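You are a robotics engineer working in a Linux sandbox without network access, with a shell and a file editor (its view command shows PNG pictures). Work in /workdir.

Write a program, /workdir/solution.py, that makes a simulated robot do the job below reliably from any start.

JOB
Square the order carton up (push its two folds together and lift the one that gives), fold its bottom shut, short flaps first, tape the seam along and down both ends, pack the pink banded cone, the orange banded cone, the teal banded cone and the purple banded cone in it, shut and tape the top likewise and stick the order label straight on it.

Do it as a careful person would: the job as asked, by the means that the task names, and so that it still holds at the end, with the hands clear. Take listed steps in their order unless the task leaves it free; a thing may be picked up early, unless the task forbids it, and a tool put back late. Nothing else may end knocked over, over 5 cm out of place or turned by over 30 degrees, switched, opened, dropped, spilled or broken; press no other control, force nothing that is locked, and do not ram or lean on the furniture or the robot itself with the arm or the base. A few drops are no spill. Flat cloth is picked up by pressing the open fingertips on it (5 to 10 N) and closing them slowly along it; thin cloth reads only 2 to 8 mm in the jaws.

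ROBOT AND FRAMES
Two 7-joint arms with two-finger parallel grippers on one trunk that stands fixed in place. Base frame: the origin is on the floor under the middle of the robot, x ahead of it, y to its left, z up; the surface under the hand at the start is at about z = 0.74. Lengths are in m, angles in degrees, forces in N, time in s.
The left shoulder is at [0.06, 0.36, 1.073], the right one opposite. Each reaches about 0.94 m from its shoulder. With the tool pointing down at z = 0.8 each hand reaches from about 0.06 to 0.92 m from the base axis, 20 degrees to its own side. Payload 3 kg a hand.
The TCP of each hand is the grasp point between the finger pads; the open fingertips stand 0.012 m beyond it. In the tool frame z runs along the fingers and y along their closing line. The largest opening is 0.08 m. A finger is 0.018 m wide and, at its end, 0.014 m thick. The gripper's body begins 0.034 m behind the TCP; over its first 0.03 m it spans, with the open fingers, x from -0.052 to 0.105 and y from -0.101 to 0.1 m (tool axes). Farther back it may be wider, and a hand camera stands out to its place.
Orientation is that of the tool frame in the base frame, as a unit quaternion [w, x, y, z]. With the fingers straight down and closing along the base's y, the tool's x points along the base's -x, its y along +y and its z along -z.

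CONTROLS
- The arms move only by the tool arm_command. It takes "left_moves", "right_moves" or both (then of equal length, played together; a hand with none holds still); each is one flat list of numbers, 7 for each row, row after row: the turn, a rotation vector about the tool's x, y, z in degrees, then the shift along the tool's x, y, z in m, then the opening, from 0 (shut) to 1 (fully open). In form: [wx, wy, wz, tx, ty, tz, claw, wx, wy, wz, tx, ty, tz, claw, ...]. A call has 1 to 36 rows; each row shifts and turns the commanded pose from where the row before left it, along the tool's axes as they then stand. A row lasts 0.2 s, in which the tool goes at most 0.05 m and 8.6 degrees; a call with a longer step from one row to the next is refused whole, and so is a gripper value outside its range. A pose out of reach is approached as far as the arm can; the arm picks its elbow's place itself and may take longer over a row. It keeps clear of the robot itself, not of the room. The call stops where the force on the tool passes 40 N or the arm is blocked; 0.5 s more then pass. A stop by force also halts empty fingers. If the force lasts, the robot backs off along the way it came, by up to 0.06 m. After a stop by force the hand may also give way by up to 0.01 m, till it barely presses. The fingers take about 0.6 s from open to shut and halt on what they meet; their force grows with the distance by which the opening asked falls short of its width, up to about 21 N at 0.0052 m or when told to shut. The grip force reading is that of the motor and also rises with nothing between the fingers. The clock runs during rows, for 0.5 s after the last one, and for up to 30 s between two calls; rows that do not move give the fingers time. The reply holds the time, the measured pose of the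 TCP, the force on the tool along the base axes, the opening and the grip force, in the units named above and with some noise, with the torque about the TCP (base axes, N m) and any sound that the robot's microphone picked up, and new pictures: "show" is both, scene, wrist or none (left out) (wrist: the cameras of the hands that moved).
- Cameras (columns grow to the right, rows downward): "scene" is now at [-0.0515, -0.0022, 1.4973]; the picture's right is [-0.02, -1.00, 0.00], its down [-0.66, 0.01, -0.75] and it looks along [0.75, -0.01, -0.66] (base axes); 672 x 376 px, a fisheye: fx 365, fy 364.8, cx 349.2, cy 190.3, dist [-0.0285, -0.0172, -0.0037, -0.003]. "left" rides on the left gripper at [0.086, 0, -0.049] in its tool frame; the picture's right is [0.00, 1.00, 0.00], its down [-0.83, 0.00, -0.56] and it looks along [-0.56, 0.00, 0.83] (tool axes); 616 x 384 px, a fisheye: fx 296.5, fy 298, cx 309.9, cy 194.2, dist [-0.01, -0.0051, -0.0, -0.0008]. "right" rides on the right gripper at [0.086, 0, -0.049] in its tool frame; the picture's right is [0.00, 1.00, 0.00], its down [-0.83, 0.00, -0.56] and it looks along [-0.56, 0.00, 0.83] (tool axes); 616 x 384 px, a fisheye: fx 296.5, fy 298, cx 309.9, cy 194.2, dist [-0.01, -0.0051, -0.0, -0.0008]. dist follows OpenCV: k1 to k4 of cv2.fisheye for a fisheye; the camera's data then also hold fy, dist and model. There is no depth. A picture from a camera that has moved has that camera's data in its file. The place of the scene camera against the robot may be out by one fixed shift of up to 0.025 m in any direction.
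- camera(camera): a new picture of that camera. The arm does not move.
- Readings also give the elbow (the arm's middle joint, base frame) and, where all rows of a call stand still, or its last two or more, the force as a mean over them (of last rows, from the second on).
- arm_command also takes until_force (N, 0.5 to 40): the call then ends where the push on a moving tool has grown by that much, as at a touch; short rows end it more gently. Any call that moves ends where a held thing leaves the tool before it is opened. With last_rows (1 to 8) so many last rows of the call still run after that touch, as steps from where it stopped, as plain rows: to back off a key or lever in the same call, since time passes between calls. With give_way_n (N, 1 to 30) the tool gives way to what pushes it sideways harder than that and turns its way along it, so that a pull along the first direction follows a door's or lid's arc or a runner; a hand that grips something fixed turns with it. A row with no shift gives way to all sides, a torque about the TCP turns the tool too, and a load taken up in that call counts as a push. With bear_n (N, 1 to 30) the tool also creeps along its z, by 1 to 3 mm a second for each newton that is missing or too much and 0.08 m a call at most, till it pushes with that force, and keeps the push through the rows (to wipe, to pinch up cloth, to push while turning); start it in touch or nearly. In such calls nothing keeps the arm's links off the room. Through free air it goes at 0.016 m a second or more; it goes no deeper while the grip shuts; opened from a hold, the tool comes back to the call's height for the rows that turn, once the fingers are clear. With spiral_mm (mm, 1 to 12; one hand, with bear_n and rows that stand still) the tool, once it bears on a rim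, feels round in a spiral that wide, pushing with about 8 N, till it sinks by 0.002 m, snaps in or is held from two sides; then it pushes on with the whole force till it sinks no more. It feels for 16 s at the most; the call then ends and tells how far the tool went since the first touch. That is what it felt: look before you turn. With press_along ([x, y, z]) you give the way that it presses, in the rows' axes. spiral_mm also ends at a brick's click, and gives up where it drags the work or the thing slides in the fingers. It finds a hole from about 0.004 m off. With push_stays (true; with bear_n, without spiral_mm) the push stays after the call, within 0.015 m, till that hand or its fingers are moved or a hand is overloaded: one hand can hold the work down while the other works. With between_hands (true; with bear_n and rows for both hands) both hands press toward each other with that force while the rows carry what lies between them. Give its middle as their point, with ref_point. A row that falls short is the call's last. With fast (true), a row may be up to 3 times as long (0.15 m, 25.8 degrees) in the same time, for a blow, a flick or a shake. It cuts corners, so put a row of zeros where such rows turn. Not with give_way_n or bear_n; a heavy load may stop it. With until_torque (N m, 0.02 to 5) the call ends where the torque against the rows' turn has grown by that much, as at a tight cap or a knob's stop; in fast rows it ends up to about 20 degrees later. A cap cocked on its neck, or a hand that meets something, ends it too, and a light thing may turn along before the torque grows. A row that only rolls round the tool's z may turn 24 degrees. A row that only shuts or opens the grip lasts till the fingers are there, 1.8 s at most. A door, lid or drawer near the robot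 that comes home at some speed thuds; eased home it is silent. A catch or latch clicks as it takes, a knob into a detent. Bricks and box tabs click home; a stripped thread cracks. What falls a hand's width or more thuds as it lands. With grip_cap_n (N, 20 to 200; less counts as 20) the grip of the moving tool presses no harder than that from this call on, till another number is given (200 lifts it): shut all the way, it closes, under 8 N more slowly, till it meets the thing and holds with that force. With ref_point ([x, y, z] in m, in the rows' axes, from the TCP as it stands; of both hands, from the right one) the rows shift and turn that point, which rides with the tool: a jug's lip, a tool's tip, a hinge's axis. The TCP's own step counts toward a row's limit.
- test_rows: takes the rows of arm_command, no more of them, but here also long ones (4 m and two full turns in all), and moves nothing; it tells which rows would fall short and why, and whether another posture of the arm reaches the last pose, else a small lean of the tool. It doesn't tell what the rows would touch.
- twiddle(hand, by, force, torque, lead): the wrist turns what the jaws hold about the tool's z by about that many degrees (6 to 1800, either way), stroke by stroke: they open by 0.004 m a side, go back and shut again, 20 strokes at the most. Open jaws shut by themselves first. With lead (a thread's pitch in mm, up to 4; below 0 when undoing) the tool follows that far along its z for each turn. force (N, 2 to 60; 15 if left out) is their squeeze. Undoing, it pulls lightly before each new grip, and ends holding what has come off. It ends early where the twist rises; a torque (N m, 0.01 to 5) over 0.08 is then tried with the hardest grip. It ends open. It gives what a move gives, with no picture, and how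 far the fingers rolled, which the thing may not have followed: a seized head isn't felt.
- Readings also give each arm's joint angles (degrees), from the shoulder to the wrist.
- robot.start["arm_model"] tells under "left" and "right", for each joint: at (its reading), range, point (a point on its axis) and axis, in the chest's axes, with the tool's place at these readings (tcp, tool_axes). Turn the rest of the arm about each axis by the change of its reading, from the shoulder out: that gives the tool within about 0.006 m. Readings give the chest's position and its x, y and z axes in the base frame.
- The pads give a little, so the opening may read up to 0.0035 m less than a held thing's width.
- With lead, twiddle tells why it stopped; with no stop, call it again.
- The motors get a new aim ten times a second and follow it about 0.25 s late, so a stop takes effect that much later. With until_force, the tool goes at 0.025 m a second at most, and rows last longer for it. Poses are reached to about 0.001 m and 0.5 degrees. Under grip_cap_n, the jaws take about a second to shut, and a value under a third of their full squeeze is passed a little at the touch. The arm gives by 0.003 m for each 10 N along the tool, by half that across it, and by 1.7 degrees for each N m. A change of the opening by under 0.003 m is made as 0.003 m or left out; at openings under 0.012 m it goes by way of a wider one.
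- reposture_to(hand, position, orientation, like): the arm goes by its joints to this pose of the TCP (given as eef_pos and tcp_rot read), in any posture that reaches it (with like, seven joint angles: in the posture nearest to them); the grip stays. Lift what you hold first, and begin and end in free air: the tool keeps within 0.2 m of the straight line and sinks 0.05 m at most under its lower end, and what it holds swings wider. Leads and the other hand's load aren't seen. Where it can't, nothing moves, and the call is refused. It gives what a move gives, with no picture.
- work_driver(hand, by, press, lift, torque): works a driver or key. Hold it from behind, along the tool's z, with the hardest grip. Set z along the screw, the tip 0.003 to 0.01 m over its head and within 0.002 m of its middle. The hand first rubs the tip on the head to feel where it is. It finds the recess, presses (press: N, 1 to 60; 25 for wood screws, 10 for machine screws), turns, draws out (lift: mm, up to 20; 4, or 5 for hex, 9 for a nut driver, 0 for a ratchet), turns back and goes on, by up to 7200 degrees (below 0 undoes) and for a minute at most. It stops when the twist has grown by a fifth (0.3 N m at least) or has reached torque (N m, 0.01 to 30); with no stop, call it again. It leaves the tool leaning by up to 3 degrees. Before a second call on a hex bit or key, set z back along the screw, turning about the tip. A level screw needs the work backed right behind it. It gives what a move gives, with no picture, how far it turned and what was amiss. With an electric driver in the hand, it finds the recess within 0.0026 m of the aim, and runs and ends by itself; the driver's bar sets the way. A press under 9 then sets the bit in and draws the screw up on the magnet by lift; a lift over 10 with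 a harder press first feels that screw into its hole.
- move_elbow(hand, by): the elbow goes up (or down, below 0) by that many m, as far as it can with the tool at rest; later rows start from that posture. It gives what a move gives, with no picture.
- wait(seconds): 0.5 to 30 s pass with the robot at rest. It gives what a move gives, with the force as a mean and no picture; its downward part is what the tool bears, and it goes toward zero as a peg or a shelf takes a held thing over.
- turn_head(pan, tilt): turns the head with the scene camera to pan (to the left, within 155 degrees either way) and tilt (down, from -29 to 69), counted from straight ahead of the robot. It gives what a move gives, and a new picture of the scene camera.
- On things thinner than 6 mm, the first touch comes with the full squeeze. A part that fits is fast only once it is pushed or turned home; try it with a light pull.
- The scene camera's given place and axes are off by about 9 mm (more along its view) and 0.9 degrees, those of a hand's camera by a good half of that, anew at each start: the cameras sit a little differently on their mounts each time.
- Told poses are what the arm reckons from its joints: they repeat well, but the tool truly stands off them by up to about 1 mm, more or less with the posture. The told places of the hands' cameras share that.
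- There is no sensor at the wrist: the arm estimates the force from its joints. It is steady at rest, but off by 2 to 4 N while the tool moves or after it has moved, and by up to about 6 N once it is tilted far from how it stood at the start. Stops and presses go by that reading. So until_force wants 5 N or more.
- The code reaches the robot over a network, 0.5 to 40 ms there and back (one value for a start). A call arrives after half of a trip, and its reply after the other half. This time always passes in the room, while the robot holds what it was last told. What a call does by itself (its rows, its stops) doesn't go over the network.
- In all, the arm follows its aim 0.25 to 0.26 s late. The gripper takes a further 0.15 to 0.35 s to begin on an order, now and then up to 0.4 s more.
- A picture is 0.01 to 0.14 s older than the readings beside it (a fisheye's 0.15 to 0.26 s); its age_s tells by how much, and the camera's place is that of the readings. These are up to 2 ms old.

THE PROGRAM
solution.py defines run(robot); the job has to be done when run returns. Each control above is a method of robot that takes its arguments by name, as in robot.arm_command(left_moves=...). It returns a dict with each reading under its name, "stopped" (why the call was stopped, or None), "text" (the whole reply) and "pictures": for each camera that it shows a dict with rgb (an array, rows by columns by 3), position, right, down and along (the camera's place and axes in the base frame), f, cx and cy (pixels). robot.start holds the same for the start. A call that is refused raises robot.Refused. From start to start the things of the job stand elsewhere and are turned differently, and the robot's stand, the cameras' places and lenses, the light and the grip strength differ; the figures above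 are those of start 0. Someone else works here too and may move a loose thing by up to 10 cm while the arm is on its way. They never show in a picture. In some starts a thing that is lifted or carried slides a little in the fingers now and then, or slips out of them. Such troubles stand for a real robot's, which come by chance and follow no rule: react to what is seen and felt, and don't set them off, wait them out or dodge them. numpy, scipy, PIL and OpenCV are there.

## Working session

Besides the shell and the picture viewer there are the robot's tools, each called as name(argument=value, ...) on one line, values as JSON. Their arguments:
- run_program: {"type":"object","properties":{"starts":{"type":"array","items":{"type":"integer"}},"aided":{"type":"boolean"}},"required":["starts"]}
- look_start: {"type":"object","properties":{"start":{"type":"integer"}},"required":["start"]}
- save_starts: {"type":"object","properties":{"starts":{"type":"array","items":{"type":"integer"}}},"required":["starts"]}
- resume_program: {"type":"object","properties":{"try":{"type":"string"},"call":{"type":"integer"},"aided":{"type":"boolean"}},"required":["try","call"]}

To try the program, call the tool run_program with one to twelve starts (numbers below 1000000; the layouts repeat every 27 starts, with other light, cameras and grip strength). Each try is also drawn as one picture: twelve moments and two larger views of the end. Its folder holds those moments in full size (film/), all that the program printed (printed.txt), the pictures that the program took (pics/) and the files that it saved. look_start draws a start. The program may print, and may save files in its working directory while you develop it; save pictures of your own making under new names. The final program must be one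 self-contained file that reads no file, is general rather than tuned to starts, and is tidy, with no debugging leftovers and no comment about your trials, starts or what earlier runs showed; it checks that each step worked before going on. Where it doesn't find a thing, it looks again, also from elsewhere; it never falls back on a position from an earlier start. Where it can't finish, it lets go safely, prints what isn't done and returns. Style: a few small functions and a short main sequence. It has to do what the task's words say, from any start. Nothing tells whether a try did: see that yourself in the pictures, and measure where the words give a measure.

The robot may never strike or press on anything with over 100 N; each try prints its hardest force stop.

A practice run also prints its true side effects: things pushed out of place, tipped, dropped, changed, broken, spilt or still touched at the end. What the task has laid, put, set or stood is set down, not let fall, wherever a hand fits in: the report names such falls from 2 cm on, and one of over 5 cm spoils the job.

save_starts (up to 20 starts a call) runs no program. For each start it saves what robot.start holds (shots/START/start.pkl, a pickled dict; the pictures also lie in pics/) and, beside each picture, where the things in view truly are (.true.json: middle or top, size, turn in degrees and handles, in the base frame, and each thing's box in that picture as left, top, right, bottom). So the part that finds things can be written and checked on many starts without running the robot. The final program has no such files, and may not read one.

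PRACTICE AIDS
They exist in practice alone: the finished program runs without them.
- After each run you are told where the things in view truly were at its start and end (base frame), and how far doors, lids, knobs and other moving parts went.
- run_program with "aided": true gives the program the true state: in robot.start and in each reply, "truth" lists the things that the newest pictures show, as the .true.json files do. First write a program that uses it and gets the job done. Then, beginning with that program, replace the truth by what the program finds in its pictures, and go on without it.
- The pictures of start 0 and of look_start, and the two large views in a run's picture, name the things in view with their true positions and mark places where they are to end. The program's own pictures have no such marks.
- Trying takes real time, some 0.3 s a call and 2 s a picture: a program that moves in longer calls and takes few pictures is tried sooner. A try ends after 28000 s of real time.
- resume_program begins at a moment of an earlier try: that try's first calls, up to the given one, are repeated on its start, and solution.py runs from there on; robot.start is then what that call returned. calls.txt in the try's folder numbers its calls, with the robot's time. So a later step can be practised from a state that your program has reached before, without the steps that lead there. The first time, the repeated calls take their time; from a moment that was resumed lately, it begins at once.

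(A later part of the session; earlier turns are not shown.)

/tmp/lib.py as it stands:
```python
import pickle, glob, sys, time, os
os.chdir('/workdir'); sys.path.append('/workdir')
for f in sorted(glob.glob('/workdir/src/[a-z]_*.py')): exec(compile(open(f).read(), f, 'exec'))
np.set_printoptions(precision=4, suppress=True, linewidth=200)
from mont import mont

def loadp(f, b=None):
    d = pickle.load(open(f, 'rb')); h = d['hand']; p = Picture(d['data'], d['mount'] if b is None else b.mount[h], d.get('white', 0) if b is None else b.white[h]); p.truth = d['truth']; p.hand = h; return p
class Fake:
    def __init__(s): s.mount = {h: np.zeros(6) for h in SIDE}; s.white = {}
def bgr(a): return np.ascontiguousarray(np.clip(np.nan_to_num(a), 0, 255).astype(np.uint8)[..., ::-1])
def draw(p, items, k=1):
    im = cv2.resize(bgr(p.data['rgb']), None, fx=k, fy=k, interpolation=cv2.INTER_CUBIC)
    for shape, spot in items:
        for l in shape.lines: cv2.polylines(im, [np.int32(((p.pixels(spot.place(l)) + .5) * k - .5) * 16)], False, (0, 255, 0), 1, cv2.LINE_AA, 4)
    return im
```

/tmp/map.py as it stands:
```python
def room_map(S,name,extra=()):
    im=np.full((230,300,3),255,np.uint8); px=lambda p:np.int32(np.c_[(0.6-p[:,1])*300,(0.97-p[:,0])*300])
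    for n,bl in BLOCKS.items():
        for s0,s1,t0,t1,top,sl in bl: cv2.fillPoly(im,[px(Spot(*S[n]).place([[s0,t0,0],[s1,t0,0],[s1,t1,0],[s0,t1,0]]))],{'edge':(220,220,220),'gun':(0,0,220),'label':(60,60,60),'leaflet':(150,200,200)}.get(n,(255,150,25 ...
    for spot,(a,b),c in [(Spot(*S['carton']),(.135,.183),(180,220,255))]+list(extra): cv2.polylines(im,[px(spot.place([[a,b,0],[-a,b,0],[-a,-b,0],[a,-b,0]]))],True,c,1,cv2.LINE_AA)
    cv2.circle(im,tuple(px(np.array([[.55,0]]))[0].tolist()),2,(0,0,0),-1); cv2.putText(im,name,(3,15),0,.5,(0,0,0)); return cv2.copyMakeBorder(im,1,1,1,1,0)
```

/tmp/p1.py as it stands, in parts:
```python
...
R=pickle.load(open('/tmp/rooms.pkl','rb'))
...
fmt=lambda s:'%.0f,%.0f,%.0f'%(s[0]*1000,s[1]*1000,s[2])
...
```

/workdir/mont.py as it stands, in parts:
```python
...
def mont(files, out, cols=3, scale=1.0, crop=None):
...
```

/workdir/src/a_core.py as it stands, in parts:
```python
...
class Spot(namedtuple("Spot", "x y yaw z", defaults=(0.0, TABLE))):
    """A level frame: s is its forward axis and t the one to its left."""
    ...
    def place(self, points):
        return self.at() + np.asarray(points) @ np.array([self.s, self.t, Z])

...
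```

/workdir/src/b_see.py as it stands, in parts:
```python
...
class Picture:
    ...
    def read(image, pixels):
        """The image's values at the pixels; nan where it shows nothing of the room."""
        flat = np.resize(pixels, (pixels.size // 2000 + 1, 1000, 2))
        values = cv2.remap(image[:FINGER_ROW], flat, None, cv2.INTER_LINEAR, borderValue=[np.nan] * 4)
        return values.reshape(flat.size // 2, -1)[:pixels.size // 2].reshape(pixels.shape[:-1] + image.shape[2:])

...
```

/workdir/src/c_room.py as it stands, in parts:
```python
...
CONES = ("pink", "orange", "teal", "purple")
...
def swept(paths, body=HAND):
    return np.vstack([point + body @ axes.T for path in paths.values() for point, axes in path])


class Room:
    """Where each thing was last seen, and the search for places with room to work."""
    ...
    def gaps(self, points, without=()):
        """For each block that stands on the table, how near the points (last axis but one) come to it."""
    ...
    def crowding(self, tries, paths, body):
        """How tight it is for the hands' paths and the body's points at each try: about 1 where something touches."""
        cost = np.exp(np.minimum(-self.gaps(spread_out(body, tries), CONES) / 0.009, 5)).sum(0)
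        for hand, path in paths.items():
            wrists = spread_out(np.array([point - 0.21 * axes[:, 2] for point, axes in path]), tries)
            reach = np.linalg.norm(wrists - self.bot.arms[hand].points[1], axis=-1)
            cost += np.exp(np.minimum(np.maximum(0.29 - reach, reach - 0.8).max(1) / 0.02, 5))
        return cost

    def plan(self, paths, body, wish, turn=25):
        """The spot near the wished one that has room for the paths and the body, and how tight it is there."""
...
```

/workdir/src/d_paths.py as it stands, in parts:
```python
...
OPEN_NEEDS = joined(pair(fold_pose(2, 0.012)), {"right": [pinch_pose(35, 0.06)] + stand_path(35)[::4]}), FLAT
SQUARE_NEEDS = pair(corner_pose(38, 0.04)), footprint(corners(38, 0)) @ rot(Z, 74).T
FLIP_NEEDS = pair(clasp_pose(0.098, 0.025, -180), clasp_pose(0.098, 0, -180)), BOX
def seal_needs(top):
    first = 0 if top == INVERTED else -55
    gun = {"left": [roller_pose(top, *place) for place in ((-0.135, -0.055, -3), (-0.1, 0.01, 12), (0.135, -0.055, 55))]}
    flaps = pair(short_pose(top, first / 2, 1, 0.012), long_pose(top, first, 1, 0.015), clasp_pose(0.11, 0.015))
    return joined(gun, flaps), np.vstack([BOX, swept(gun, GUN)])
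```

```bash
cd /workdir; sed -i 's/np.maximum(0.29 - reach, reach - 0.8).max(1) \/ 0.02/np.maximum(0.255 - reach, reach - 0.86).max(1) \/ 0.015/' src/c_room.py; sed -i 's/(0.135, -0.055, 55))\]}/(0.118, -0.045, 52))]}/; s/((-0.135, -0.055, -3), (-0.1, 0.01, 12)/((-0.13, -0.05, -3), (-0.1, 0.01, 12)/' src/d_paths.py
cat > /tmp/p4.py <<'EOF'
__name__='x'; exec(open('/tmp/p1.py').read()); exec(open('/tmp/map.py').read()); ims=[]
for k in range(27):
    S=R[str(k)]; room=Room(b); room.spots={k:Spot(*v) for k,v in S.items()}; out='%2d'%k
    def do(name,needs,wish,turn=25):
        global out
        s,c=room.plan(*needs,wish,turn); g=room.gaps(s.place(np.vstack([needs[1],swept(needs[0])])),CONES)
        out+=' | %s %s c%.1f %s%.0f'%(name,fmt(s),c,'ELGGGFF'[g.argmin()],g.min()*1000); return s
    o=do('O',OPEN_NEEDS,room.spots['carton'],60); w=do('B',seal_needs(INVERTED),(.56,.06,10),14); v=do('V',SQUARE_NEEDS,(w.x,w.y,-10),20)
    f=do('F',FLIP_NEEDS,w,20); t=do('T',seal_needs(UPRIGHT),(.56,.06,10),14); print(out)
    ims.append(room_map(S,str(k),[(o,(.135,.183),(0,128,255)),(w,(.109,.079),(255,0,0)),(f,(.109,.079),(0,200,0)),(t,(.109,.079),(200,0,200))]))
mont(ims,'v/a.png',6,.9)
EOF
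python3 /tmp/p4.py
```

```text
 0 | O 598,106,-45 c0.2 E27 | B 561,84,6 c0.1 F36 | V 561,84,-10 c0.0 G65 | F 552,101,3 c0.0 G36 | T 546,77,3 c0.1 F29
 1 | O 653,-53,25 c0.0 F39 | B 552,137,0 c0.0 F33 | V 552,137,-10 c0.0 G59 | F 533,133,-0 c0.1 F29 | T 547,55,3 c0.2 F21
 2 | O 459,139,1 c0.2 G17 | B 558,125,0 c0.0 F39 | V 558,125,-10 c0.0 F54 | F 543,128,-1 c0.1 F30 | T 544,60,1 c0.1 F22
 3 | O 577,117,-10 c0.2 G17 | B 575,74,-0 c0.1 E27 | V 575,74,-10 c0.0 G65 | F 575,74,-0 c0.1 E27 | T 574,71,-0 c0.1 E26
 4 | O 701,-220,10 c0.0 F29 | B 560,60,10 c0.1 G32 | V 545,17,-8 c0.0 G39 | F 558,-24,8 c0.0 G36 | T 561,62,10 c0.1 G32
 5 | O 604,55,-39 c0.1 F24 | B 567,74,11 c0.1 F32 | V 567,75,-10 c0.0 G65 | F 562,84,14 c0.1 E38 | T 547,44,1 c0.1 E36
 6 | O 507,26,0 c0.1 G31 | B 561,62,10 c0.0 F33 | V 561,62,-10 c0.0 G65 | F 563,72,12 c0.0 F38 | T 560,58,12 c0.1 F33
 7 | O 625,-37,2 c0.2 G17 | B 627,106,2 c0.1 E23 | V 617,25,-10 c0.0 G38 | F 640,-19,2 c0.0 E36 | T 646,75,24 c0.2 E22
 8 | O 640,19,-33 c0.1 G36 | B 591,64,7 c0.0 E31 | V 591,64,-10 c0.0 G65 | F 593,64,7 c0.0 E34 | T 590,51,10 c0.1 E28
 9 | O 733,-134,-11 c0.0 F31 | B 590,56,7 c0.1 E29 | V 591,55,-10 c0.0 G42 | F 593,21,-13 c0.1 E25 | T 586,69,5 c0.1 E27
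10 | O 557,-50,4 c0.0 F37 | B 532,153,-4 c0.1 F30 | V 531,155,-10 c0.0 F36 | F 570,162,-24 c0.3 G20 | T 489,251,-1 c0.2 G27
11 | O 617,2,59 c0.1 E27 | B 559,60,11 c0.1 G30 | V 559,25,-12 c0.0 G42 | F 556,-9,9 c0.0 E38 | T 559,60,11 c0.1 G31
12 | O 387,8,-0 c0.2 F21 | B 445,-32,19 c0.3 F21 | V 445,-32,-10 c0.0 F61 | F 424,-15,-1 c0.1 E22 | T 438,-13,-4 c0.4 L23
13 | O 501,162,-46 c0.2 E28 | B 526,203,-4 c0.1 L34 | V 526,203,-10 c0.0 F47 | F 510,195,-2 c0.1 F29 | T 492,115,-4 c0.3 L21
14 | O 585,116,-0 c0.4 G17 | B 638,134,7 c0.1 E27 | V 638,134,-10 c0.0 G57 | F 643,130,9 c0.1 E31 | T 631,145,11 c0.3 E17
15 | O 621,-146,-13 c0.0 F34 | B 558,65,8 c0.1 F30 | V 558,65,-10 c0.0 F47 | F 699,63,23 c0.1 G30 | T 585,124,24 c0.1 F31
16 | O 549,28,-1 c0.1 F27 | B 593,68,8 c0.0 E31 | V 593,68,-10 c0.0 G65 | F 596,70,8 c0.0 E35 | T 590,56,9 c0.1 E27
17 | O 518,130,-4 c0.2 G17 | B 558,67,9 c0.1 F35 | V 558,67,-10 c0.0 G65 | F 553,83,9 c0.0 F39 | T 553,60,8 c0.1 F25
18 | O 385,106,-0 c0.3 F18 | B 503,191,-4 c0.2 L27 | V 503,191,-10 c0.0 G48 | F 462,178,-22 c0.1 G36 | T 464,304,-4 c0.2 G20
19 | O 748,-119,9 c0.0 F35 | B 629,105,0 c0.1 E23 | V 629,105,-10 c0.0 G54 | F 642,80,0 c0.1 G30 | T 629,161,0 c0.2 E23
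20 | O 637,-62,10 c0.1 F32 | B 555,132,-2 c0.0 F37 | V 556,132,-10 c0.0 F60 | F 545,136,-4 c0.1 F31 | T 543,50,-0 c0.2 F21
21 | O 659,-36,10 c0.1 F25 | B 559,57,7 c0.2 F21 | V 559,58,-10 c0.0 F62 | F 543,137,6 c0.1 F34 | T 557,58,8 c0.2 F21
22 | O 647,-170,-9 c0.0 F30 | B 560,60,10 c0.1 F30 | V 560,60,-10 c0.0 F47 | F 540,43,0 c0.1 G33 | T 542,73,-2 c0.1 G31
23 | O 408,143,-0 c0.2 G17 | B 517,157,-4 c0.1 L26 | V 517,157,-10 c0.0 F47 | F 467,134,-10 c0.0 F43 | T 487,63,-4 c0.3 L22
24 | O 541,105,-9 c0.2 G17 | B 554,67,6 c0.0 F36 | V 554,67,-10 c0.0 G65 | F 548,72,4 c0.0 F40 | T 552,62,7 c0.1 F34
25 | O 608,73,-43 c0.1 G38 | B 560,60,10 c0.0 F42 | V 560,60,-10 c0.0 G65 | F 560,61,10 c0.0 F34 | T 560,60,10 c0.0 F42
26 | O 454,96,-22 c0.1 F25 | B 525,117,-3 c0.2 F25 | V 525,117,-10 c0.0 F51 | F 479,130,-13 c0.0 F41 | T 489,100,-4 c0.3 F23
```

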